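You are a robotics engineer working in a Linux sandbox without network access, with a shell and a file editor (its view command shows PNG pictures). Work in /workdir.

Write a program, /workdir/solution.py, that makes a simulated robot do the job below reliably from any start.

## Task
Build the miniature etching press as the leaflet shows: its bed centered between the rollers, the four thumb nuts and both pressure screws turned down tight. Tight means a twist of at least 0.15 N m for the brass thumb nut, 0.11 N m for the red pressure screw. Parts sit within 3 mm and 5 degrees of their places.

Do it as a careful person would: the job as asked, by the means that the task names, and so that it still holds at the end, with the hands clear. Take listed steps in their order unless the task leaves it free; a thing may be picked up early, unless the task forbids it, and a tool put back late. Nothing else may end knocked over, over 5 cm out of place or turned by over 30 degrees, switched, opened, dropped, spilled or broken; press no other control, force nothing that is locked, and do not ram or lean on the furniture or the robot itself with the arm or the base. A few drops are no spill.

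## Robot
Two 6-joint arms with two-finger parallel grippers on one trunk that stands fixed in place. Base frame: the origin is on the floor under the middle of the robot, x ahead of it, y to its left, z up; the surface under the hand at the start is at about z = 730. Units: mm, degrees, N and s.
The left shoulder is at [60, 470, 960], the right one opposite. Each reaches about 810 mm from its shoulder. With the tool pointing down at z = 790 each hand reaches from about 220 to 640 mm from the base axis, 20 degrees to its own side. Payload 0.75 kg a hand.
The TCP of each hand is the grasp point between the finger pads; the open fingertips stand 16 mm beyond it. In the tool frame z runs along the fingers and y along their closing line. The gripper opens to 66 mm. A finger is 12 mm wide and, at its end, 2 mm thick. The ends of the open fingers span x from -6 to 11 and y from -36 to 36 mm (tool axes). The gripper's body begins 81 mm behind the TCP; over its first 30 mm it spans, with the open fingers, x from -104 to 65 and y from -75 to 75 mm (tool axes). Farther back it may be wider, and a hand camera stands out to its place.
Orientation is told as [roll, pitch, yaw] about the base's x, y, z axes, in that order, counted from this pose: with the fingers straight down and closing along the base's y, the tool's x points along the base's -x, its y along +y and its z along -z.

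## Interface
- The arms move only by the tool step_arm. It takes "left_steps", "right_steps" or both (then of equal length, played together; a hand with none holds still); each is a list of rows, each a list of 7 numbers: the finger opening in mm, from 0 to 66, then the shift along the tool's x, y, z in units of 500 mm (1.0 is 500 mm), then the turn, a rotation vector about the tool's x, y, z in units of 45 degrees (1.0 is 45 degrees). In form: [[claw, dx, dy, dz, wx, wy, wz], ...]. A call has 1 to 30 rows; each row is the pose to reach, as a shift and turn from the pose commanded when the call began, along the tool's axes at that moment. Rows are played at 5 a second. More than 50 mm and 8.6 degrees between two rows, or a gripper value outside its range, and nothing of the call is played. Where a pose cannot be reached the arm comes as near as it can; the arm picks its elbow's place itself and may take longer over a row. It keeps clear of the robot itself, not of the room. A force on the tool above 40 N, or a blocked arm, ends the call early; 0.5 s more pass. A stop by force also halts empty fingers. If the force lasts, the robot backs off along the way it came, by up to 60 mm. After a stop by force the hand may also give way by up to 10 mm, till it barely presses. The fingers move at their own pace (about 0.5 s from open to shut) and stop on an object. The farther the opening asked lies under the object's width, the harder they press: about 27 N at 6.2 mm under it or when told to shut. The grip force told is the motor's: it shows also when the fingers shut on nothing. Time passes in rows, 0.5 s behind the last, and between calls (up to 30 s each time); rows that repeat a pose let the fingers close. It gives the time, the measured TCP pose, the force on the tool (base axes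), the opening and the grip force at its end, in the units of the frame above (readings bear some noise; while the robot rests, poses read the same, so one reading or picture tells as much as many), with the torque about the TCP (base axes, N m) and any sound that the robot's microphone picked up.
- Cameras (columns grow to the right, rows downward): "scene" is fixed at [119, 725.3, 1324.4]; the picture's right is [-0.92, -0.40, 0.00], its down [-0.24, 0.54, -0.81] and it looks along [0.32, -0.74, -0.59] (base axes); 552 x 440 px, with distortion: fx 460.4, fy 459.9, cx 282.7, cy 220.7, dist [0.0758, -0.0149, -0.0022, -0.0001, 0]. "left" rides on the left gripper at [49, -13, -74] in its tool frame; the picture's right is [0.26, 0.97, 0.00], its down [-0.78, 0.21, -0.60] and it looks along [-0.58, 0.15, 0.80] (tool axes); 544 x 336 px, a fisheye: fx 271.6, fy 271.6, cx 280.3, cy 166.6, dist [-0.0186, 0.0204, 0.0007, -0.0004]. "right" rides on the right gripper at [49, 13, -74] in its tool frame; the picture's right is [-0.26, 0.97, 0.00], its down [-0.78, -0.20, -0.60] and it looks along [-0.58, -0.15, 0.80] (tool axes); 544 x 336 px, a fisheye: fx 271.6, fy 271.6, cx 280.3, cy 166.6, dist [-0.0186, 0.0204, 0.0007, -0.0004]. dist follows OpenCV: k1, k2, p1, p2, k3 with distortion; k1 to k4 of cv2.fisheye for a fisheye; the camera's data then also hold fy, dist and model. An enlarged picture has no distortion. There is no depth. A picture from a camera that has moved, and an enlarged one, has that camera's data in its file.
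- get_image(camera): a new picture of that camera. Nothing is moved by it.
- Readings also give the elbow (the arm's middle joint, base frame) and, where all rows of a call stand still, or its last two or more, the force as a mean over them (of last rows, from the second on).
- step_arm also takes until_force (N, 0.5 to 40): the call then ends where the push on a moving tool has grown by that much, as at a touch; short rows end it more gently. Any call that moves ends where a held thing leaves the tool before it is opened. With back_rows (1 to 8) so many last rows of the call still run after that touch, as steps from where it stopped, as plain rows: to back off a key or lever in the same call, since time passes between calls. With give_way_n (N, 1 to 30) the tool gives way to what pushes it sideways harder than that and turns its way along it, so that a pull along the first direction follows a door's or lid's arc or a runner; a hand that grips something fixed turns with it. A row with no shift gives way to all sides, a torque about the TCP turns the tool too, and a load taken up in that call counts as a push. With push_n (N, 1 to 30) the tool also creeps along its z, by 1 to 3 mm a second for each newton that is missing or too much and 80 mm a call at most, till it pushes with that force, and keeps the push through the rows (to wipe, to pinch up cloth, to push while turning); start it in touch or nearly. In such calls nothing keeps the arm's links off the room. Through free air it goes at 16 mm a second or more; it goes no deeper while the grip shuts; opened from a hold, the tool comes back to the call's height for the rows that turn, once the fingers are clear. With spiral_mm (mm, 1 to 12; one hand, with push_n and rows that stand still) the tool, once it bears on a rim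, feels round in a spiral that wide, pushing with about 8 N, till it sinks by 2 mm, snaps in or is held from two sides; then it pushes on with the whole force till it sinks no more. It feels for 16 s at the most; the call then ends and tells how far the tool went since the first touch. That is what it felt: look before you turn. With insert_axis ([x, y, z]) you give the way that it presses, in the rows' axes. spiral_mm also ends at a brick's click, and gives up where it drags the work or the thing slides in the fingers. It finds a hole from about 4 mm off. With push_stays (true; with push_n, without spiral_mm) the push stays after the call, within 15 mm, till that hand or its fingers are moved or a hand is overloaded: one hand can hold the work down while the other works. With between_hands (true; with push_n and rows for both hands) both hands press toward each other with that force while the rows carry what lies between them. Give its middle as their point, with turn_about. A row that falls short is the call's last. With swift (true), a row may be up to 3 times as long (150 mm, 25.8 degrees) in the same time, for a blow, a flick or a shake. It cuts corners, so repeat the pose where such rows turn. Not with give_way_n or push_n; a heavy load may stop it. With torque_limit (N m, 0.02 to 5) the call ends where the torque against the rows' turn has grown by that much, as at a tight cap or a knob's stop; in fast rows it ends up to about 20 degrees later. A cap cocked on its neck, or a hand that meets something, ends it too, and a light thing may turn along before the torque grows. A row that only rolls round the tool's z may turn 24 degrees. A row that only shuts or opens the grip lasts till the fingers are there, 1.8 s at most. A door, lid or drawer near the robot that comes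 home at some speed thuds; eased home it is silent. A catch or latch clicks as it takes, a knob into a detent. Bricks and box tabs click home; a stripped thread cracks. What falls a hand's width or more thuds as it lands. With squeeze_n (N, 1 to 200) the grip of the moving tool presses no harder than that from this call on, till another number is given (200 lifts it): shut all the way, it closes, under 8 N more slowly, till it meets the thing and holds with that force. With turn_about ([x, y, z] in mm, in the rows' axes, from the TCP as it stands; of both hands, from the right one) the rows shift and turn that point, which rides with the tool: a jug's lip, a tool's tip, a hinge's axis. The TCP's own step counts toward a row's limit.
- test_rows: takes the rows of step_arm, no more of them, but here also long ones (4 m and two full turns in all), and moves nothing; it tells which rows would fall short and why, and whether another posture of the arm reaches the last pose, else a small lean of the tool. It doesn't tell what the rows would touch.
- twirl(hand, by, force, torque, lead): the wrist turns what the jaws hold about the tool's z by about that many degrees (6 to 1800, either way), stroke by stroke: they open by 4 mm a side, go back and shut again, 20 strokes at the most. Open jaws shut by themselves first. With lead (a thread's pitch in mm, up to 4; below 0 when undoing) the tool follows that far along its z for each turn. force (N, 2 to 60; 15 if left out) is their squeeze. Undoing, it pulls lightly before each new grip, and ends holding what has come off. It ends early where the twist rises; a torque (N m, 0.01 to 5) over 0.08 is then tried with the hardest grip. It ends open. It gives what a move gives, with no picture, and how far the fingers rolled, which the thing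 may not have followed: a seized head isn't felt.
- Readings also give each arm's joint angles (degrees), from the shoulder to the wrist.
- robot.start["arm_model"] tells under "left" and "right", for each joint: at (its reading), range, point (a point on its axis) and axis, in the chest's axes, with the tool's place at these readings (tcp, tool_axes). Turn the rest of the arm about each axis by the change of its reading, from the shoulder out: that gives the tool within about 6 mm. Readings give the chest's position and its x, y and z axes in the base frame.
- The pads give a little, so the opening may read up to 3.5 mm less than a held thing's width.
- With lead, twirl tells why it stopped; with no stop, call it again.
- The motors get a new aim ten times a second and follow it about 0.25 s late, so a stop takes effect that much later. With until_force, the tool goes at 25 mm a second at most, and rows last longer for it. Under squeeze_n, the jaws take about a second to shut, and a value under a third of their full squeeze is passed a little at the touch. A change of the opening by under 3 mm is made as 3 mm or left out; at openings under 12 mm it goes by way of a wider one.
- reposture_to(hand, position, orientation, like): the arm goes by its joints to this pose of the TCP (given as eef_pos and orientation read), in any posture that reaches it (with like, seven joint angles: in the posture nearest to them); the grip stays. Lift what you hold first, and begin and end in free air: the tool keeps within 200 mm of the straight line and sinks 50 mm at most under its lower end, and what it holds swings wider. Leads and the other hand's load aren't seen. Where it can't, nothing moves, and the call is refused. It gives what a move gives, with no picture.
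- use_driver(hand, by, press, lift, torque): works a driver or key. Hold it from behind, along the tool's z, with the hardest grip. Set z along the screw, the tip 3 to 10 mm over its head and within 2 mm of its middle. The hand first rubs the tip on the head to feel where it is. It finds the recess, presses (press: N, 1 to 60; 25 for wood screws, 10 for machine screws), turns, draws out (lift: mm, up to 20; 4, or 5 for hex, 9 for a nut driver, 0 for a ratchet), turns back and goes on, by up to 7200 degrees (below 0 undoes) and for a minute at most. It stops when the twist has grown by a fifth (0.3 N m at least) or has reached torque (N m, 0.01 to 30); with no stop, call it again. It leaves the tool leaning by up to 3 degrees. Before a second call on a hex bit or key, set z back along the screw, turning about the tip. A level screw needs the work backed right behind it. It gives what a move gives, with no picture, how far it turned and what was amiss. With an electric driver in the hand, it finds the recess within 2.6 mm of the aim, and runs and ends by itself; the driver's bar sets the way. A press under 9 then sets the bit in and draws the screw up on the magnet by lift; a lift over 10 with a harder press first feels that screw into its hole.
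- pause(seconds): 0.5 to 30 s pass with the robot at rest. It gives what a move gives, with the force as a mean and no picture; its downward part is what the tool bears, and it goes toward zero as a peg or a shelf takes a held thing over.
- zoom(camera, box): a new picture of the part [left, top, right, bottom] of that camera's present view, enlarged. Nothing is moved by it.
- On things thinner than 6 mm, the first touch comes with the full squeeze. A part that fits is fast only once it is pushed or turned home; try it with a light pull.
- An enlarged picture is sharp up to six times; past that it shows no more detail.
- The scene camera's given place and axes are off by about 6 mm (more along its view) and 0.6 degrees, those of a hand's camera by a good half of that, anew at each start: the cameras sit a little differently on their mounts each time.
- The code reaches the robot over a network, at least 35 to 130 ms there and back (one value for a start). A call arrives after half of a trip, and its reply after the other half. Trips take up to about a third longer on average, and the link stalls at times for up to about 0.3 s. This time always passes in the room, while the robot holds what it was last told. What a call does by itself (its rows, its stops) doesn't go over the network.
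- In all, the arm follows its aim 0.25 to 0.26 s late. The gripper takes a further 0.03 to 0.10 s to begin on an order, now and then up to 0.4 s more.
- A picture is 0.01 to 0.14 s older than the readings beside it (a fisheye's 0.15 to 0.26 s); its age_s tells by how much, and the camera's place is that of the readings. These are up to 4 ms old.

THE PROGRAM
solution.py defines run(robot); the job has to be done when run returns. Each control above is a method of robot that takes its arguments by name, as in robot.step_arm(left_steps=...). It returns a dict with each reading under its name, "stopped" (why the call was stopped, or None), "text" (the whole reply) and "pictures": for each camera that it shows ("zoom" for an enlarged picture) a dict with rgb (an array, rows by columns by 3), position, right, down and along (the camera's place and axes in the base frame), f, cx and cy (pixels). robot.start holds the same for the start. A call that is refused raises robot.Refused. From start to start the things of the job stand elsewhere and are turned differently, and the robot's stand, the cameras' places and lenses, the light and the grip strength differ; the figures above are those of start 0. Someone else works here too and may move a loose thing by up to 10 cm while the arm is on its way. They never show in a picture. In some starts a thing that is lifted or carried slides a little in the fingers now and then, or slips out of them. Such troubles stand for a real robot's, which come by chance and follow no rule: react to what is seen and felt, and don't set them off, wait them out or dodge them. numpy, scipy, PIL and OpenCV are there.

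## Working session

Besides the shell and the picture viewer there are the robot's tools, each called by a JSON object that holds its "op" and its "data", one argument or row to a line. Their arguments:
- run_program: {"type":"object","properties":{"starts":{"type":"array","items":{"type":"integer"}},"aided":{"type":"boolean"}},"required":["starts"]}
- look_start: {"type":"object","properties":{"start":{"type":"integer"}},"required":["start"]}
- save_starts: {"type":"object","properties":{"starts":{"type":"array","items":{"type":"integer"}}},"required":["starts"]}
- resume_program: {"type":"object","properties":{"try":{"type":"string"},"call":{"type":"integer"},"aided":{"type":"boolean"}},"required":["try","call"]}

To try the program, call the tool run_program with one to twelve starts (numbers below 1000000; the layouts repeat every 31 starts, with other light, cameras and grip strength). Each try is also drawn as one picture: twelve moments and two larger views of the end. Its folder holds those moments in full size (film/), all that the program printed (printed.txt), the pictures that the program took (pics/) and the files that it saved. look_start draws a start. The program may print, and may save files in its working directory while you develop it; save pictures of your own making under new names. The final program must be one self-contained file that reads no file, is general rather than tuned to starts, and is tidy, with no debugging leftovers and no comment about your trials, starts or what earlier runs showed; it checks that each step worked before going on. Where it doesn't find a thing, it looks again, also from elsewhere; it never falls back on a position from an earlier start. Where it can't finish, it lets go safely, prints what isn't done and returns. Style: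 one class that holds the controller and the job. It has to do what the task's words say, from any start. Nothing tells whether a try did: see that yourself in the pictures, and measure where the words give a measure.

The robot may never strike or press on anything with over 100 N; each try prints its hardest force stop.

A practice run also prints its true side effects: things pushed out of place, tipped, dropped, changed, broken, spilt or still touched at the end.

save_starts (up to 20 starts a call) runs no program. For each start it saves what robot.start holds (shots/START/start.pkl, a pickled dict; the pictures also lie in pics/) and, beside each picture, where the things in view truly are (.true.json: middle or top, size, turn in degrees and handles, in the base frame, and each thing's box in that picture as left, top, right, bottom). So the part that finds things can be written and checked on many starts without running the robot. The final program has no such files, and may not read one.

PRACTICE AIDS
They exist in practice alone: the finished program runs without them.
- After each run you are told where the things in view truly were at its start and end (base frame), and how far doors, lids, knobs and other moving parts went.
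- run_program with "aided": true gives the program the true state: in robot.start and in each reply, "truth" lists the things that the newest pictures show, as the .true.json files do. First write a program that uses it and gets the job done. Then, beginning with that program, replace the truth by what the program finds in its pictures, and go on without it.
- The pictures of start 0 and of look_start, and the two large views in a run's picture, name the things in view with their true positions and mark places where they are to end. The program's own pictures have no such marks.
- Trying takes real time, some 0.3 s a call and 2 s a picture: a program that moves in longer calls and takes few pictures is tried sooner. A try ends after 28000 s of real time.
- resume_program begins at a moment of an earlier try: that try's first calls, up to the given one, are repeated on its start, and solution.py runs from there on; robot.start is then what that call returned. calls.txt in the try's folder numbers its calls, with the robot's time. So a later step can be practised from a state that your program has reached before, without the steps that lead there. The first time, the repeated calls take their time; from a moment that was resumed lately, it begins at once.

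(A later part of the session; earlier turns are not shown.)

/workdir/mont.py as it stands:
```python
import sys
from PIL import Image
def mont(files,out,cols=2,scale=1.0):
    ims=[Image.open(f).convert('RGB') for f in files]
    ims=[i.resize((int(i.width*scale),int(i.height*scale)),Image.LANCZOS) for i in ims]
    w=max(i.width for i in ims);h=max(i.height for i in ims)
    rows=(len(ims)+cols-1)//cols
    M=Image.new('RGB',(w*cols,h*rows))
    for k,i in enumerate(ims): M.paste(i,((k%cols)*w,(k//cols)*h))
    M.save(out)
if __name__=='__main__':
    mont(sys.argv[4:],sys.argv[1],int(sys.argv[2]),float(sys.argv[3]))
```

```bash
cd /workdir; ls runs/072_start246; ls runs/072_start246/film; for r in 236 240 241 242 245 246; do ls runs/072_start$r/pics/*zoom*.png | sort -V | tail -2 | head -1; done > /tmp/l.txt; cat /tmp/l.txt; python3 mont.py pics/a.png 3 0.8 $(cat /tmp/l.txt)
```

```text
calls.txt
film
film.png
pics
printed.txt
solution.py
00_0s.png
01_52s.png
02_102s.png
03_166s.png
04_264s.png
05_410s.png
06_660s.png
07_812s.png
08_1002s.png
09_1236s.png
10_1523s.png
11_1856s.png
runs/072_start236/pics/1283_zoom.png
runs/072_start240/pics/1492_zoom.png
runs/072_start241/pics/1364_zoom.png
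runs/072_start242/pics/1217_zoom.png
runs/072_start245/pics/1029_zoom.png
runs/072_start246/pics/1251_zoom.png
```

View /workdir/runs/072_start246/film.png

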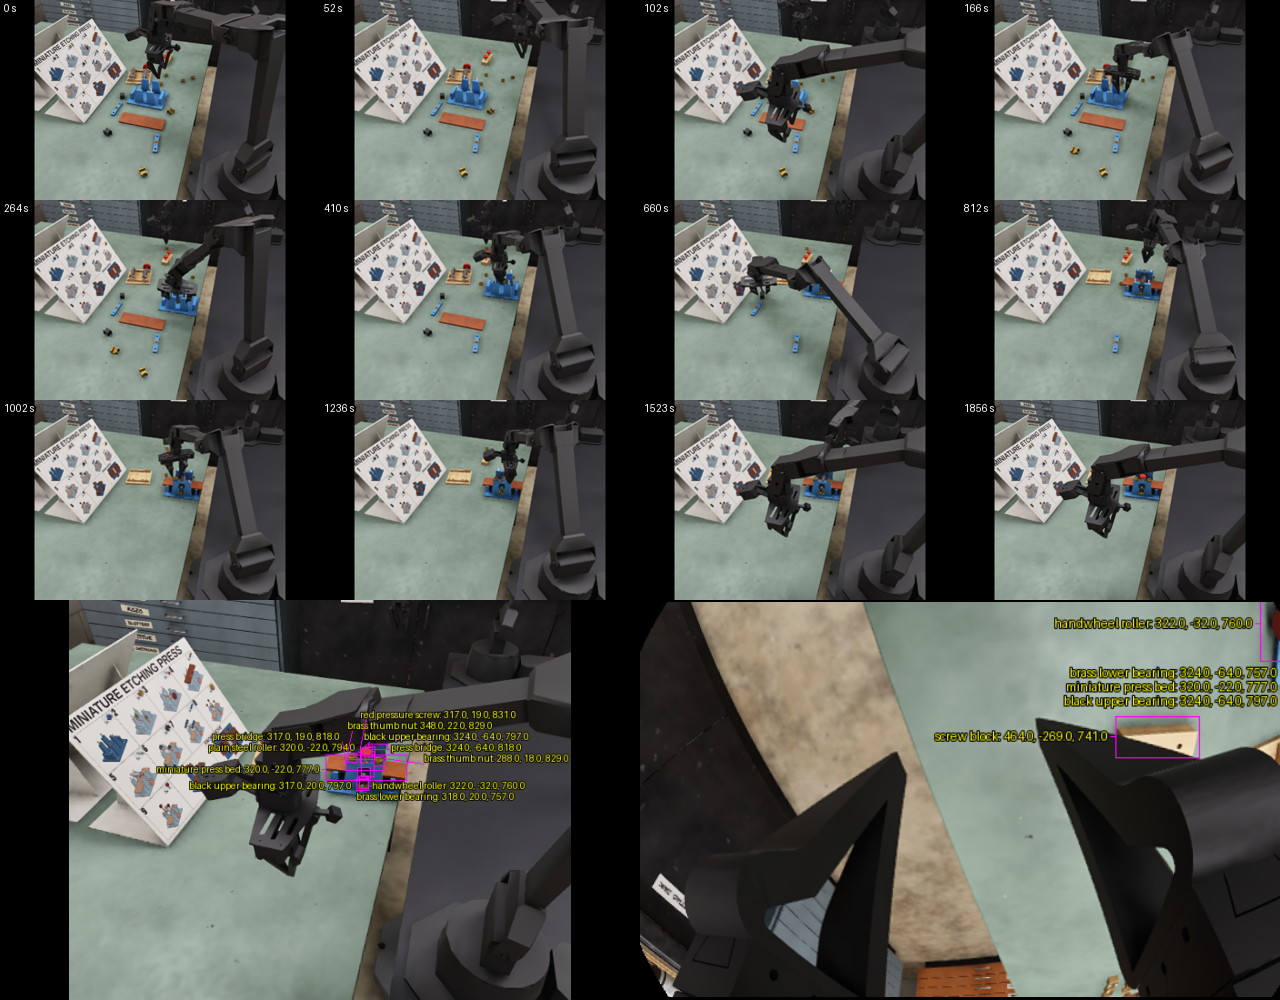

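View /workdir/pics/a.png

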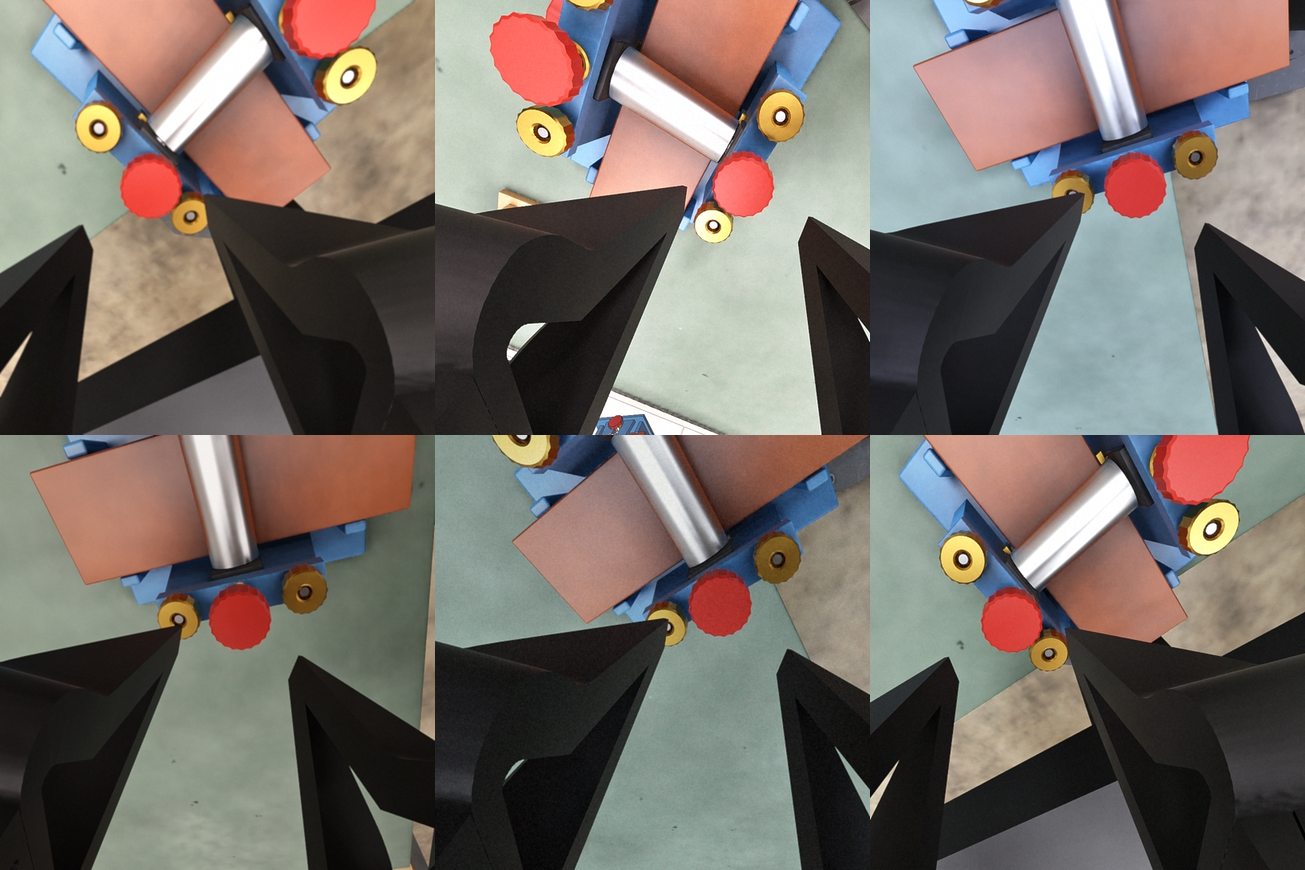

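{"op": "run_program", "data": {
  "starts": [217,218,219,220,221,222,223,224,225,226,227,228]
}}

```text
start 217: the program ran to its end; ended at 2049 s after 1279 calls; force stops 0; side effects: none; picture: runs/073_start217/film.png
truly, at the start (base frame, mm): handwheel roller middle [567.0, -182.0, 755.0], turned -78.0 degrees; miniature press bed middle [525.0, 153.0, 734.0], turned -96.0 degrees; plain steel roller middle [631.0, -158.0, 755.0], turned -78.0 degrees; brass lower bearing middle [387.0, -50.0, 739.0], turned -52.0 degrees; black upper bearing middle [461.0, 235.0, 741.0], turned 49.0 degrees; press bridge middle [509.0, 373.0, 736.0], turned 41.0 degrees; brass lower bearing middle [623.0, 229.0, 739.0], turned 142.0 degrees; black upper bearing middle [547.0, 237.0, 741.0], turned -111.0 degrees; press bridge middle [367.0, 377.0, 736.0], turned -75.0 degrees; brass thumb nut middle [458.0, -87.0, 737.0], turned -87.0 degrees; brass thumb nut middle [347.0, -114.0, 737.0], turned -63.0 degrees; red pressure screw middle [482.0, -220.0, 758.0], turned -107.0 degrees; brass thumb nut middle [387.0, -219.0, 737.0], turned -67.0 degrees; brass thumb nut middle [333.0, -214.0, 737.0], turned -107.0 degrees; red pressure screw middle [467.0, -270.0, 758.0], turned -107.0 degrees; screw block middle [475.0, -245.0, 741.0], turned -107.0 degrees
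truly, at the end (base frame, mm): handwheel roller middle [318.0, -25.0, 759.0], turned -85.0 degrees; miniature press bed middle [317.0, -14.0, 776.0], turned 96.0 degrees; plain steel roller middle [317.0, -15.0, 793.0], turned -85.0 degrees; press bridge middle [320.0, -56.0, 817.0], turned 95.0 degrees; brass lower bearing middle [314.0, 28.0, 756.0], turned -85.0 degrees; black upper bearing middle [313.0, 27.0, 796.0], turned -85.0 degrees; press bridge middle [312.0, 27.0, 817.0], turned -85.0 degrees; brass thumb nut middle [343.0, 30.0, 828.0], turned 53.0 degrees; brass thumb nut middle [283.0, 25.0, 827.0], turned 154.0 degrees; red pressure screw middle [312.0, 27.0, 830.0], turned 140.0 degrees; brass thumb nut middle [350.0, -53.0, 828.0], turned -32.0 degrees; screw block middle [476.0, -245.0, 741.0], turned -105.0 degrees
Setback: stopped in row 19 (left hand): the held thing left the tool; the commanded pose is now the measured one.
Setback: the bed isn't down in its place.
Setback: the bed is not where it was.
Setback: there is no room for the fingers.
Setback: the plain roller isn't down in its place.
Setback: the upper bearing is not where it was.

start 218: the program ran to its end; ended at 1875 s after 1140 calls; force stops 0; side effects: none; picture: runs/073_start218/film.png
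truly, at the start (base frame, mm): handwheel roller middle [582.0, -178.0, 755.0], turned -82.0 degrees; miniature press bed middle [537.0, 205.0, 734.0], turned -84.0 degrees; plain steel roller middle [648.0, -158.0, 755.0], turned -82.0 degrees; brass lower bearing middle [529.0, 379.0, 739.0], turned -123.0 degrees; black upper bearing middle [406.0, 282.0, 741.0], turned -50.0 degrees; press bridge middle [560.0, 136.0, 736.0], turned -88.0 degrees; brass lower bearing middle [387.0, 208.0, 739.0], turned 127.0 degrees; black upper bearing middle [739.0, 252.0, 741.0], turned 33.0 degrees; press bridge middle [659.0, 422.0, 736.0], turned -19.0 degrees; brass thumb nut middle [429.0, -98.0, 737.0], turned -74.0 degrees; brass thumb nut middle [388.0, -21.0, 737.0], turned -91.0 degrees; red pressure screw middle [490.0, -243.0, 758.0], turned -95.0 degrees; brass thumb nut middle [371.0, -202.0, 737.0], turned -99.0 degrees; brass thumb nut middle [503.0, -137.0, 737.0], turned -103.0 degrees; red pressure screw middle [485.0, -294.0, 758.0], turned -95.0 degrees; screw block middle [488.0, -269.0, 741.0], turned -95.0 degrees
truly, at the end (base frame, mm): handwheel roller middle [307.0, -30.0, 758.0], turned -86.0 degrees; miniature press bed middle [305.0, -21.0, 776.0], turned -86.0 degrees; plain steel roller middle [305.0, -21.0, 792.0], turned -86.0 degrees; brass lower bearing middle [303.0, 21.0, 756.0], turned -86.0 degrees; black upper bearing middle [309.0, -63.0, 796.0], turned 94.0 degrees; press bridge middle [309.0, -63.0, 817.0], turned -86.0 degrees; black upper bearing middle [303.0, 20.0, 796.0], turned -86.0 degrees; press bridge middle [302.0, 20.0, 817.0], turned 94.0 degrees; brass thumb nut middle [332.0, 23.0, 828.0], turned 85.0 degrees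; brass thumb nut middle [338.0, -61.0, 828.0], turned -56.0 degrees; red pressure screw middle [302.0, 20.0, 830.0], turned 149.0 degrees; brass thumb nut middle [278.0, -65.0, 827.0], turned -91.0 degrees; brass thumb nut middle [272.0, 19.0, 827.0], turned 164.0 degrees; red pressure screw middle [309.0, -63.0, 830.0], turned -29.0 degrees; screw block middle [488.0, -268.0, 741.0], turned -94.0 degrees
Setback: the plain roller isn't down in its place.
Setback: the bridge is not where it was.

start 219: the program ran to its end; ended at 2016 s after 1344 calls; force stops 0; side effects: none; picture: runs/073_start219/film.png
truly, at the start (base frame, mm): handwheel roller middle [479.0, -266.0, 755.0], turned -80.0 degrees; miniature press bed middle [483.0, 119.0, 734.0], turned -97.0 degrees; plain steel roller middle [544.0, -244.0, 755.0], turned -80.0 degrees; brass lower bearing middle [427.0, 202.0, 739.0], turned 143.0 degrees; black upper bearing middle [582.0, 249.0, 741.0], turned -118.0 degrees; press bridge middle [310.0, -46.0, 736.0], turned -52.0 degrees; brass lower bearing middle [308.0, 102.0, 739.0], turned -155.0 degrees; black upper bearing middle [637.0, 230.0, 741.0], turned 53.0 degrees; press bridge middle [511.0, 324.0, 736.0], turned 50.0 degrees; brass thumb nut middle [321.0, -177.0, 737.0], turned -97.0 degrees; brass thumb nut middle [346.0, -254.0, 737.0], turned -89.0 degrees; red pressure screw middle [522.0, -380.0, 758.0], turned -82.0 degrees; brass thumb nut middle [346.0, -307.0, 737.0], turned -69.0 degrees; brass thumb nut middle [272.0, -365.0, 737.0], turned 101.0 degrees; red pressure screw middle [528.0, -432.0, 758.0], turned -82.0 degrees; miniature press frame middle [465.0, -70.0, 782.0], turned -90.0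 degrees
truly, at the end (base frame, mm): handwheel roller middle [315.0, -34.0, 760.0], turned -93.0 degrees; miniature press bed middle [314.0, -24.0, 777.0], turned -94.0 degrees; plain steel roller middle [315.0, -24.0, 794.0], turned -94.0 degrees; brass lower bearing middle [318.0, 18.0, 757.0], turned 87.0 degrees; black upper bearing middle [313.0, -67.0, 797.0], turned -94.0 degrees; press bridge middle [313.0, -66.0, 818.0], turned -93.0 degrees; brass lower bearing middle [313.0, -67.0, 757.0], turned -93.0 degrees; black upper bearing middle [318.0, 17.0, 797.0], turned 86.0 degrees; press bridge middle [317.0, 17.0, 818.0], turned 86.0 degrees; brass thumb nut middle [348.0, 16.0, 829.0], turned 60.0 degrees; brass thumb nut middle [288.0, 19.0, 829.0], turned -169.0 degrees; red pressure screw middle [317.0, 17.0, 831.0], turned 172.0 degrees; brass thumb nut middle [283.0, -65.0, 829.0], turned -59.0 degrees; brass thumb nut middle [343.0, -68.0, 829.0], turned -180.0 degrees; red pressure screw middle [313.0, -66.0, 831.0], turned 12.0 degrees; screw block middle [525.0, -407.0, 741.0], turned -83.0 degrees
Setback: the lower bearing is not where it was.
Setback: the plain roller isn't down in its place.

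start 220: the program ran to its end; ended at 2211 s after 1420 calls; force stops 0; side effects: none; picture: runs/073_start220/film.png
truly, at the start (base frame, mm): handwheel roller middle [587.0, -328.0, 755.0], turned -85.0 degrees; miniature press bed middle [570.0, 10.0, 734.0], turned -83.0 degrees; plain steel roller middle [654.0, -312.0, 755.0], turned -85.0 degrees; brass lower bearing middle [425.0, 84.0, 739.0], turned 142.0 degrees; black upper bearing middle [363.0, 18.0, 741.0], turned -45.0 degrees; press bridge middle [406.0, 170.0, 736.0], turned 113.0 degrees; brass lower bearing middle [339.0, 243.0, 739.0], turned 71.0 degrees; black upper bearing middle [486.0, 189.0, 741.0], turned -148.0 degrees; press bridge middle [627.0, 130.0, 736.0], turned 7.0 degrees; brass thumb nut middle [492.0, -292.0, 737.0], turned -121.0 degrees; brass thumb nut middle [518.0, -334.0, 737.0], turned -106.0 degrees; red pressure screw middle [492.0, -431.0, 758.0], turned -99.0 degrees; brass thumb nut middle [368.0, -335.0, 737.0], turned -69.0 degrees; brass thumb nut middle [378.0, -430.0, 737.0], turned -61.0 degrees; red pressure screw middle [483.0, -482.0, 758.0], turned -99.0 degrees; screw block middle [488.0, -456.0, 741.0], turned -99.0 degrees
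truly, at the end (base frame, mm): handwheel roller middle [326.0, -21.0, 759.0], turned -89.0 degrees; miniature press bed middle [327.0, -13.0, 776.0], turned -89.0 degrees; plain steel roller middle [326.0, -12.0, 793.0], turned -89.0 degrees; black upper bearing middle [325.0, 29.0, 796.0], turned 91.0 degrees; press bridge middle [326.0, -55.0, 817.0], turned 91.0 degrees; brass lower bearing middle [326.0, 30.0, 756.0], turned 91.0 degrees; black upper bearing middle [326.0, -54.0, 796.0], turned -89.0 degrees; press bridge middle [325.0, 29.0, 817.0], turned -89.0 degrees; brass thumb nut middle [355.0, 30.0, 828.0], turned 55.0 degrees; brass thumb nut middle [295.0, 29.0, 827.0], turned -178.0 degrees; red pressure screw middle [325.0, 29.0, 830.0], turned 166.0 degrees; brass thumb nut middle [296.0, -55.0, 827.0], turned -55.0 degrees; brass thumb nut middle [356.0, -54.0, 828.0], turned 39.0 degrees; red pressure screw middle [326.0, -55.0, 830.0], turned -7.0 degrees; screw block middle [488.0, -456.0, 741.0], turned -99.0 degrees; roller rest middle [616.0, -313.0, 743.0], turned -85.0 degrees
Setback: the plain roller isn't down in its place.
Setback: stopped in row 19 (left hand): the held thing left the tool; the commanded pose is now the measured one.
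Setback: stopped in row 6 (left hand): the held thing left the tool; the commanded pose is now the measured one.
Setback: no bridge can be found.
Setback: no bridge can be found.

start 221: the program ran to its end; ended at 1677 s after 1014 calls; force stops 0; side effects: none; picture: runs/073_start221/film.png
truly, at the start (base frame, mm): handwheel roller middle [406.0, -129.0, 755.0], turned -123.0 degrees; miniature press bed middle [385.0, 214.0, 734.0], turned -59.0 degrees; plain steel roller middle [469.0, -157.0, 755.0], turned -123.0 degrees; brass lower bearing middle [368.0, 325.0, 739.0], turned -176.0 degrees; black upper bearing middle [525.0, 357.0, 741.0], turned 113.0 degrees; press bridge middle [229.0, 309.0, 736.0], turned 101.0 degrees; brass lower bearing middle [563.0, 248.0, 739.0], turned 159.0 degrees; black upper bearing middle [268.0, 374.0, 741.0], turned 120.0 degrees; press bridge middle [562.0, 87.0, 736.0], turned -3.0 degrees; brass thumb nut middle [227.0, -67.0, 737.0], turned -114.0 degrees; brass thumb nut middle [312.0, -106.0, 737.0], turned 97.0 degrees; red pressure screw middle [458.0, -303.0, 758.0], turned -118.0 degrees; brass thumb nut middle [258.0, -143.0, 737.0], turned -107.0 degrees; brass thumb nut middle [209.0, -239.0, 737.0], turned -91.0 degrees; red pressure screw middle [433.0, -349.0, 758.0], turned -118.0 degrees; miniature press frame middle [415.0, 30.0, 782.0], turned -90.0 degrees
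truly, at the end (base frame, mm): handwheel roller middle [312.0, -13.0, 760.0], turned -85.0 degrees; miniature press bed middle [310.0, -2.0, 777.0], turned 95.0 degrees; plain steel roller middle [311.0, -2.0, 794.0], turned -85.0 degrees; brass lower bearing middle [307.0, 40.0, 757.0], turned -85.0 degrees; black upper bearing middle [315.0, -44.0, 797.0], turned 95.0 degrees; press bridge middle [314.0, -44.0, 818.0], turned -85.0 degrees; black upper bearing middle [307.0, 40.0, 797.0], turned 95.0 degrees; press bridge middle [307.0, 39.0, 818.0], turned -85.0 degrees; brass thumb nut middle [344.0, -41.0, 829.0], turned -176.0 degrees; brass thumb nut middle [337.0, 43.0, 829.0], turned -165.0 degrees; red pressure screw middle [307.0, 39.0, 831.0], turned 143.0 degrees; brass thumb nut middle [277.0, 37.0, 829.0], turned 156.0 degrees; red pressure screw middle [314.0, -44.0, 831.0], turned -37.0 degrees; screw block middle [446.0, -327.0, 741.0], turned -117.0 degrees; roller rest middle [441.0, -137.0, 743.0], turned -122.0 degrees
Setback: the lower bearing is not where it was.

start 222: the program ran to its end; ended at 1788 s after 1113 calls; force stops 0; side effects: none; picture: runs/073_start222/film.png
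truly, at the start (base frame, mm): handwheel roller middle [513.0, -127.0, 755.0], turned -85.0 degrees; miniature press bed middle [485.0, 263.0, 734.0], turned -87.0 degrees; plain steel roller middle [580.0, -111.0, 755.0], turned -85.0 degrees; brass lower bearing middle [320.0, 248.0, 739.0], turned -75.0 degrees; black upper bearing middle [315.0, 191.0, 741.0], turned 168.0 degrees; press bridge middle [462.0, 406.0, 736.0], turned -91.0 degrees; brass lower bearing middle [716.0, 293.0, 739.0], turned -24.0 degrees; black upper bearing middle [268.0, 264.0, 741.0], turned 30.0 degrees; press bridge middle [573.0, 346.0, 736.0], turned 120.0 degrees; brass thumb nut middle [363.0, -53.0, 737.0], turned -129.0 degrees; brass thumb nut middle [283.0, -79.0, 737.0], turned -77.0 degrees; red pressure screw middle [434.0, -236.0, 758.0], turned -99.0 degrees; brass thumb nut middle [324.0, -166.0, 737.0], turned -5.0 degrees; brass thumb nut middle [366.0, -112.0, 737.0], turned -97.0 degrees; red pressure screw middle [426.0, -288.0, 758.0], turned -99.0 degrees; miniature press frame middle [465.0, 80.0, 782.0], turned -90.0 degrees
truly, at the end (base frame, mm): handwheel roller middle [317.0, -29.0, 760.0], turned -86.0 degrees; miniature press bed middle [316.0, -18.0, 777.0], turned -85.0 degrees; plain steel roller middle [316.0, -17.0, 794.0], turned -85.0 degrees; brass lower bearing middle [320.0, -60.0, 757.0], turned -86.0 degrees; press bridge middle [313.0, 25.0, 818.0], turned -86.0 degrees; brass lower bearing middle [313.0, 24.0, 757.0], turned 94.0 degrees; black upper bearing middle [313.0, 24.0, 797.0], turned 95.0 degrees; press bridge middle [319.0, -59.0, 818.0], turned 94.0 degrees; brass thumb nut middle [290.0, -62.0, 829.0], turned -126.0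 degrees; brass thumb nut middle [349.0, -57.0, 829.0], turned -21.0 degrees; red pressure screw middle [313.0, 25.0, 831.0], turned 155.0 degrees; brass thumb nut middle [283.0, 22.0, 829.0], turned -98.0 degrees; brass thumb nut middle [343.0, 27.0, 829.0], turned 21.0 degrees; red pressure screw middle [319.0, -59.0, 831.0], turned -36.0 degrees; screw block middle [431.0, -262.0, 741.0], turned -99.0 degrees
Setback: there is no room for the fingers.

start 223: the program ran to its end; ended at 1847 s after 1118 calls; force stops 0; side effects: none; picture: runs/073_start223/film.png
truly, at the start (base frame, mm): handwheel roller middle [499.0, -160.0, 755.0], turned -73.0 degrees; miniature press bed middle [516.0, 176.0, 734.0], turned -87.0 degrees; plain steel roller middle [562.0, -131.0, 755.0], turned -73.0 degrees; brass lower bearing middle [341.0, 293.0, 739.0], turned -61.0 degrees; black upper bearing middle [412.0, 298.0, 741.0], turned -156.0 degrees; press bridge middle [311.0, 165.0, 736.0], turned 37.0 degrees; brass lower bearing middle [643.0, 247.0, 739.0], turned 33.0 degrees; black upper bearing middle [486.0, 252.0, 741.0], turned 166.0 degrees; press bridge middle [580.0, 302.0, 736.0], turned 28.0 degrees; brass thumb nut middle [315.0, -29.0, 737.0], turned -109.0 degrees; brass thumb nut middle [387.0, -121.0, 737.0], turned -62.0 degrees; red pressure screw middle [480.0, -271.0, 758.0], turned -83.0 degrees; brass thumb nut middle [325.0, -183.0, 737.0], turned -81.0 degrees; brass thumb nut middle [411.0, -297.0, 737.0], turned -70.0 degrees; red pressure screw middle [487.0, -323.0, 758.0], turned -83.0 degrees; miniature press frame middle [515.0, 30.0, 782.0], turned -90.0 degrees
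truly, at the end (base frame, mm): handwheel roller middle [308.0, -33.0, 759.0], turned -86.0 degrees; miniature press bed middle [308.0, -24.0, 776.0], turned -86.0 degrees; plain steel roller middle [307.0, -24.0, 792.0], turned -86.0 degrees; black upper bearing middle [305.0, 18.0, 796.0], turned -86.0 degrees; press bridge middle [310.0, -65.0, 817.0], turned 94.0 degrees; brass lower bearing middle [306.0, 19.0, 756.0], turned -86.0 degrees; black upper bearing middle [310.0, -65.0, 796.0], turned 94.0 degrees; press bridge middle [304.0, 19.0, 817.0], turned 94.0 degrees; brass thumb nut middle [334.0, 21.0, 828.0], turned 82.0 degrees; red pressure screw middle [304.0, 19.0, 830.0], turned 158.0 degrees; brass thumb nut middle [274.0, 17.0, 827.0], turned -180.0 degrees; red pressure screw middle [309.0, -65.0, 830.0], turned -10.0 degrees; screw block middle [484.0, -297.0, 741.0], turned -83.0 degrees; roller rest middle [527.0, -139.0, 743.0], turned -73.0 degrees
Setback: the plain roller isn't down in its place.

start 224: the program ran to its end; ended at 1534 s after 929 calls; force stops 0; side effects: none; picture: runs/073_start224/film.png
truly, at the start (base frame, mm): handwheel roller middle [572.0, -225.0, 755.0], turned -90.0 degrees; miniature press bed middle [525.0, 167.0, 734.0], turned -93.0 degrees; plain steel roller middle [640.0, -215.0, 755.0], turned -90.0 degrees; brass lower bearing middle [595.0, 275.0, 739.0], turned 38.0 degrees; black upper bearing middle [680.0, 246.0, 741.0], turned -134.0 degrees; press bridge middle [334.0, 172.0, 736.0], turned -29.0 degrees; brass lower bearing middle [426.0, 87.0, 739.0], turned 95.0 degrees; black upper bearing middle [708.0, 188.0, 741.0], turned 70.0 degrees; press bridge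 middle [521.0, 353.0, 736.0], turned -176.0 degrees; brass thumb nut middle [483.0, -180.0, 737.0], turned -81.0 degrees; brass thumb nut middle [338.0, -112.0, 737.0], turned -81.0 degrees; red pressure screw middle [492.0, -306.0, 758.0], turned -88.0 degrees; brass thumb nut middle [440.0, -123.0, 737.0], turned -51.0 degrees; brass thumb nut middle [418.0, -242.0, 737.0], turned -157.0 degrees; red pressure screw middle [494.0, -358.0, 758.0], turned -88.0 degrees; miniature press frame middle [515.0, -20.0, 782.0], turned -90.0 degrees
truly, at the end (base frame, mm): handwheel roller middle [316.0, -35.0, 759.0], turned -89.0 degrees; miniature press bed middle [316.0, -25.0, 776.0], turned -89.0 degrees; plain steel roller middle [315.0, -26.0, 793.0], turned -89.0 degrees; brass lower bearing middle [316.0, 16.0, 756.0], turned 91.0 degrees; black upper bearing middle [316.0, -68.0, 796.0], turned 90.0 degrees; press bridge middle [316.0, -67.0, 817.0], turned -89.0 degrees; brass lower bearing middle [316.0, -67.0, 756.0], turned 91.0 degrees; black upper bearing middle [315.0, 16.0, 796.0], turned -89.0 degrees; press bridge middle [314.0, 16.0, 817.0], turned -90.0 degrees; brass thumb nut middle [285.0, -68.0, 827.0], turned -60.0 degrees; brass thumb nut middle [345.0, 17.0, 828.0], turned 16.0 degrees; red pressure screw middle [314.0, 16.0, 830.0], turned 166.0 degrees; brass thumb nut middle [285.0, 16.0, 827.0], turned -148.0 degrees; red pressure screw middle [316.0, -67.0, 830.0], turned -12.0 degrees; screw block middle [493.0, -332.0, 741.0], turned -88.0 degrees; roller rest middle [601.0, -214.0, 743.0], turned -91.0 degrees

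start 225: the program ran to its end; ended at 2003 s after 1231 calls; force stops 0; side effects: none; picture: runs/073_start225/film.png
truly, at the start (base frame, mm): handwheel roller middle [524.0, -133.0, 755.0], turned -88.0 degrees; miniature press bed middle [466.0, 239.0, 734.0], turned -93.0 degrees; plain steel roller middle [591.0, -120.0, 755.0], turned -88.0 degrees; brass lower bearing middle [617.0, 170.0, 739.0], turned 59.0 degrees; black upper bearing middle [533.0, -29.0, 741.0], turned -113.0 degrees; press bridge middle [318.0, 46.0, 736.0], turned 176.0 degrees; brass lower bearing middle [324.0, 129.0, 739.0], turned -28.0 degrees; black upper bearing middle [324.0, 269.0, 741.0], turned -85.0 degrees; press bridge middle [426.0, 364.0, 736.0], turned -91.0 degrees; brass thumb nut middle [436.0, -44.0, 737.0], turned -107.0 degrees; brass thumb nut middle [301.0, -67.0, 737.0], turned -100.0 degrees; red pressure screw middle [467.0, -263.0, 758.0], turned -60.0 degrees; brass thumb nut middle [448.0, -142.0, 737.0], turned -78.0 degrees; brass thumb nut middle [392.0, -210.0, 737.0], turned -102.0 degrees; red pressure screw middle [493.0, -308.0, 758.0], turned -60.0 degrees; miniature press frame middle [465.0, 80.0, 782.0], turned -90.0 degrees
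truly, at the end (base frame, mm): handwheel roller middle [312.0, -22.0, 760.0], turned -86.0 degrees; miniature press bed middle [311.0, -12.0, 777.0], turned -86.0 degrees; plain steel roller middle [311.0, -12.0, 794.0], turned -86.0 degrees; brass lower bearing middle [309.0, 30.0, 757.0], turned 94.0 degrees; black upper bearing middle [309.0, 30.0, 797.0], turned -86.0 degrees; press bridge middle [309.0, 30.0, 818.0], turned -87.0 degrees; press bridge middle [314.0, -54.0, 818.0], turned -86.0 degrees; brass thumb nut middle [339.0, 32.0, 829.0], turned 80.0 degrees; brass thumb nut middle [344.0, -52.0, 829.0], turned -57.0 degrees; red pressure screw middle [309.0, 30.0, 831.0], turned -179.0 degrees; brass thumb nut middle [279.0, 28.0, 829.0], turned -179.0 degrees; brass thumb nut middle [284.0, -56.0, 829.0], turned -84.0 degrees; red pressure screw middle [314.0, -54.0, 831.0], turned 15.0 degrees; screw block middle [481.0, -285.0, 741.0], turned -59.0 degrees
Setback: the lower bearing is not where it was.
Setback: stopped in row 7 (right hand): the held thing left the tool; the commanded pose is now the measured one.
Setback: stopped in row 7 (left hand): the held thing left the tool; the commanded pose is now the measured one.

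start 226: the program ran to its end; ended at 1824 s after 1143 calls; force stops 0; side effects: none; picture: runs/073_start226/film.png
truly, at the start (base frame, mm): handwheel roller middle [575.0, -199.0, 755.0], turned -95.0 degrees; miniature press bed middle [503.0, 173.0, 734.0], turned -84.0 degrees; plain steel roller middle [644.0, -195.0, 755.0], turned -95.0 degrees; brass lower bearing middle [482.0, -65.0, 739.0], turned -39.0 degrees; black upper bearing middle [355.0, 284.0, 741.0], turned 112.0 degrees; press bridge middle [354.0, 102.0, 736.0], turned -171.0 degrees; brass lower bearing middle [510.0, 390.0, 739.0], turned -86.0 degrees; black upper bearing middle [675.0, 348.0, 741.0], turned 135.0 degrees; press bridge middle [564.0, 312.0, 736.0], turned -85.0 degrees; brass thumb nut middle [320.0, -57.0, 737.0], turned -110.0 degrees; brass thumb nut middle [444.0, -134.0, 737.0], turned -75.0 degrees; red pressure screw middle [508.0, -169.0, 739.0], turned 11.0 degrees; brass thumb nut middle [397.0, -149.0, 737.0], turned -108.0 degrees; brass thumb nut middle [386.0, -283.0, 737.0], turned -63.0 degrees; red pressure screw middle [497.0, -254.0, 758.0], turned -101.0 degrees; miniature press frame middle [515.0, 30.0, 782.0], turned -90.0 degrees
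truly, at the end (base frame, mm): handwheel roller middle [317.0, -23.0, 759.0], turned -84.0 degrees; miniature press bed middle [315.0, -14.0, 776.0], turned -84.0 degrees; plain steel roller middle [315.0, -14.0, 793.0], turned -84.0 degrees; brass lower bearing middle [321.0, -55.0, 756.0], turned -84.0 degrees; black upper bearing middle [320.0, -56.0, 796.0], turned -84.0 degrees; press bridge middle [311.0, 28.0, 817.0], turned -84.0 degrees; brass lower bearing middle [312.0, 29.0, 756.0], turned -84.0 degrees; black upper bearing middle [311.0, 28.0, 796.0], turned 96.0 degrees; press bridge middle [319.0, -55.0, 817.0], turned -83.0 degrees; brass thumb nut middle [349.0, -52.0, 828.0], turned -60.0 degrees; brass thumb nut middle [340.0, 32.0, 828.0], turned 89.0 degrees; red pressure screw middle [311.0, 28.0, 830.0], turned -164.0 degrees; brass thumb nut middle [281.0, 25.0, 827.0], turned 163.0 degrees; brass thumb nut middle [290.0, -58.0, 827.0], turned -42.0 degrees; red pressure screw middle [319.0, -55.0, 830.0], turned -28.0 degrees; screw block middle [503.0, -229.0, 741.0], turned -100.0 degrees

start 227: the program ran to its end; ended at 1774 s after 1052 calls; force stops 0; side effects: none; picture: runs/073_start227/film.png
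truly, at the start (base frame, mm): handwheel roller middle [500.0, -240.0, 755.0], turned -99.0 degrees; miniature press bed middle [507.0, 84.0, 734.0], turned -81.0 degrees; plain steel roller middle [569.0, -241.0, 755.0], turned -99.0 degrees; brass lower bearing middle [309.0, -88.0, 739.0], turned -121.0 degrees; black upper bearing middle [661.0, 258.0, 741.0], turned 45.0 degrees; press bridge middle [328.0, 42.0, 736.0], turned -149.0 degrees; brass lower bearing middle [397.0, 311.0, 739.0], turned 174.0 degrees; black upper bearing middle [350.0, 117.0, 741.0], turned 113.0 degrees; press bridge middle [572.0, 222.0, 736.0], turned -87.0 degrees; brass thumb nut middle [417.0, -241.0, 737.0], turned -23.0 degrees; brass thumb nut middle [303.0, -169.0, 737.0], turned -81.0 degrees; red pressure screw middle [428.0, -370.0, 758.0], turned -71.0 degrees; brass thumb nut middle [299.0, -272.0, 737.0], turned -106.0 degrees; brass thumb nut middle [349.0, -250.0, 737.0], turned -114.0 degrees; red pressure screw middle [445.0, -419.0, 758.0], turned -71.0 degrees; screw block middle [437.0, -394.0, 741.0], turned -71.0 degrees
truly, at the end (base frame, mm): handwheel roller middle [312.0, -24.0, 760.0], turned -94.0 degrees; miniature press bed middle [311.0, -15.0, 777.0], turned -94.0 degrees; plain steel roller middle [311.0, -15.0, 794.0], turned -94.0 degrees; brass lower bearing middle [309.0, -56.0, 757.0], turned -94.0 degrees; black upper bearing middle [314.0, 28.0, 797.0], turned 86.0 degrees; press bridge middle [314.0, 28.0, 818.0], turned -93.0 degrees; brass lower bearing middle [314.0, 27.0, 757.0], turned -94.0 degrees; black upper bearing middle [309.0, -56.0, 797.0], turned 86.0 degrees; press bridge middle [308.0, -56.0, 818.0], turned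 -94.0 degrees; brass thumb nut middle [284.0, 30.0, 829.0], turned -115.0 degrees; brass thumb nut middle [344.0, 26.0, 829.0], turned 54.0 degrees; red pressure screw middle [314.0, 28.0, 831.0], turned -177.0 degrees; brass thumb nut middle [339.0, -58.0, 829.0], turned -46.0 degrees; brass thumb nut middle [279.0, -54.0, 829.0], turned -104.0 degrees; red pressure screw middle [308.0, -56.0, 831.0], turned 3.0 degrees; screw block middle [437.0, -394.0, 741.0], turned -71.0 degrees

start 228: the program ran to its end; ended at 1933 s after 1196 calls; force stops 0; side effects: none; picture: runs/073_start228/film.png
truly, at the start (base frame, mm): handwheel roller middle [486.0, -211.0, 755.0], turned -65.0 degrees; miniature press bed middle [441.0, 117.0, 734.0], turned -77.0 degrees; plain steel roller middle [543.0, -173.0, 755.0], turned -65.0 degrees; brass lower bearing middle [519.0, 220.0, 739.0], turned -112.0 degrees; black upper bearing middle [349.0, -10.0, 741.0], turned 155.0 degrees; press bridge middle [520.0, 429.0, 736.0], turned 176.0 degrees; brass lower bearing middle [603.0, 187.0, 739.0], turned 153.0 degrees; black upper bearing middle [381.0, -66.0, 741.0], turned -31.0 degrees; press bridge middle [334.0, 307.0, 736.0], turned 28.0 degrees; brass thumb nut middle [401.0, -158.0, 737.0], turned -71.0 degrees; brass thumb nut middle [331.0, -118.0, 737.0], turned -99.0 degrees; red pressure screw middle [502.0, -352.0, 758.0], turned -118.0 degrees; brass thumb nut middle [314.0, -201.0, 737.0], turned -64.0 degrees; brass thumb nut middle [417.0, -314.0, 737.0], turned -74.0 degrees; red pressure screw middle [477.0, -398.0, 758.0], turned -118.0 degrees; roller rest middle [511.0, -186.0, 743.0], turned -65.0 degrees
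truly, at the end (base frame, mm): handwheel roller middle [315.0, -34.0, 759.0], turned -89.0 degrees; miniature press bed middle [314.0, -23.0, 776.0], turned -89.0 degrees; plain steel roller middle [314.0, -24.0, 792.0], turned -89.0 degrees; black upper bearing middle [314.0, 18.0, 796.0], turned 91.0 degrees; press bridge middle [313.0, 18.0, 817.0], turned -89.0 degrees; brass lower bearing middle [314.0, 18.0, 756.0], turned -89.0 degrees; black upper bearing middle [314.0, -66.0, 796.0], turned -89.0 degrees; press bridge middle [314.0, -65.0, 817.0], turned 91.0 degrees; brass thumb nut middle [283.0, 18.0, 827.0], turned -169.0 degrees; brass thumb nut middle [343.0, 19.0, 828.0], turned 18.0 degrees; red pressure screw middle [313.0, 18.0, 830.0], turned 134.0 degrees; brass thumb nut middle [284.0, -66.0, 827.0], turned 136.0 degrees; brass thumb nut middle [344.0, -65.0, 828.0], turned 4.0 degrees; red pressure screw middle [314.0, -65.0, 830.0], turned -55.0 degrees; screw block middle [490.0, -375.0, 741.0], turned -117.0 degrees; roller rest middle [511.0, -186.0, 743.0], turned -65.0 degrees
Setback: stopped in row 10 (left hand): the held thing left the tool; the commanded pose is now the measured one.
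Setback: stopped in row 10 (right hand): the held thing left the tool; the commanded pose is now the measured one.
```

```bash
cd /workdir; for r in 217 221 222 223 224 225; do ls runs/073_start$r/pics/*zoom*.png | sort -V | tail -2 | head -1; done > /tmp/l.txt; cat /tmp/l.txt; python3 mont.py pics/a.png 3 0.8 $(cat /tmp/l.txt); cmp solution.py dev/final_072.py && echo same
```

```text
runs/073_start217/pics/1341_zoom.png
runs/073_start221/pics/1074_zoom.png
runs/073_start222/pics/1175_zoom.png
runs/073_start223/pics/1179_zoom.png
runs/073_start224/pics/988_zoom.png
runs/073_start225/pics/1295_zoom.png
same
```

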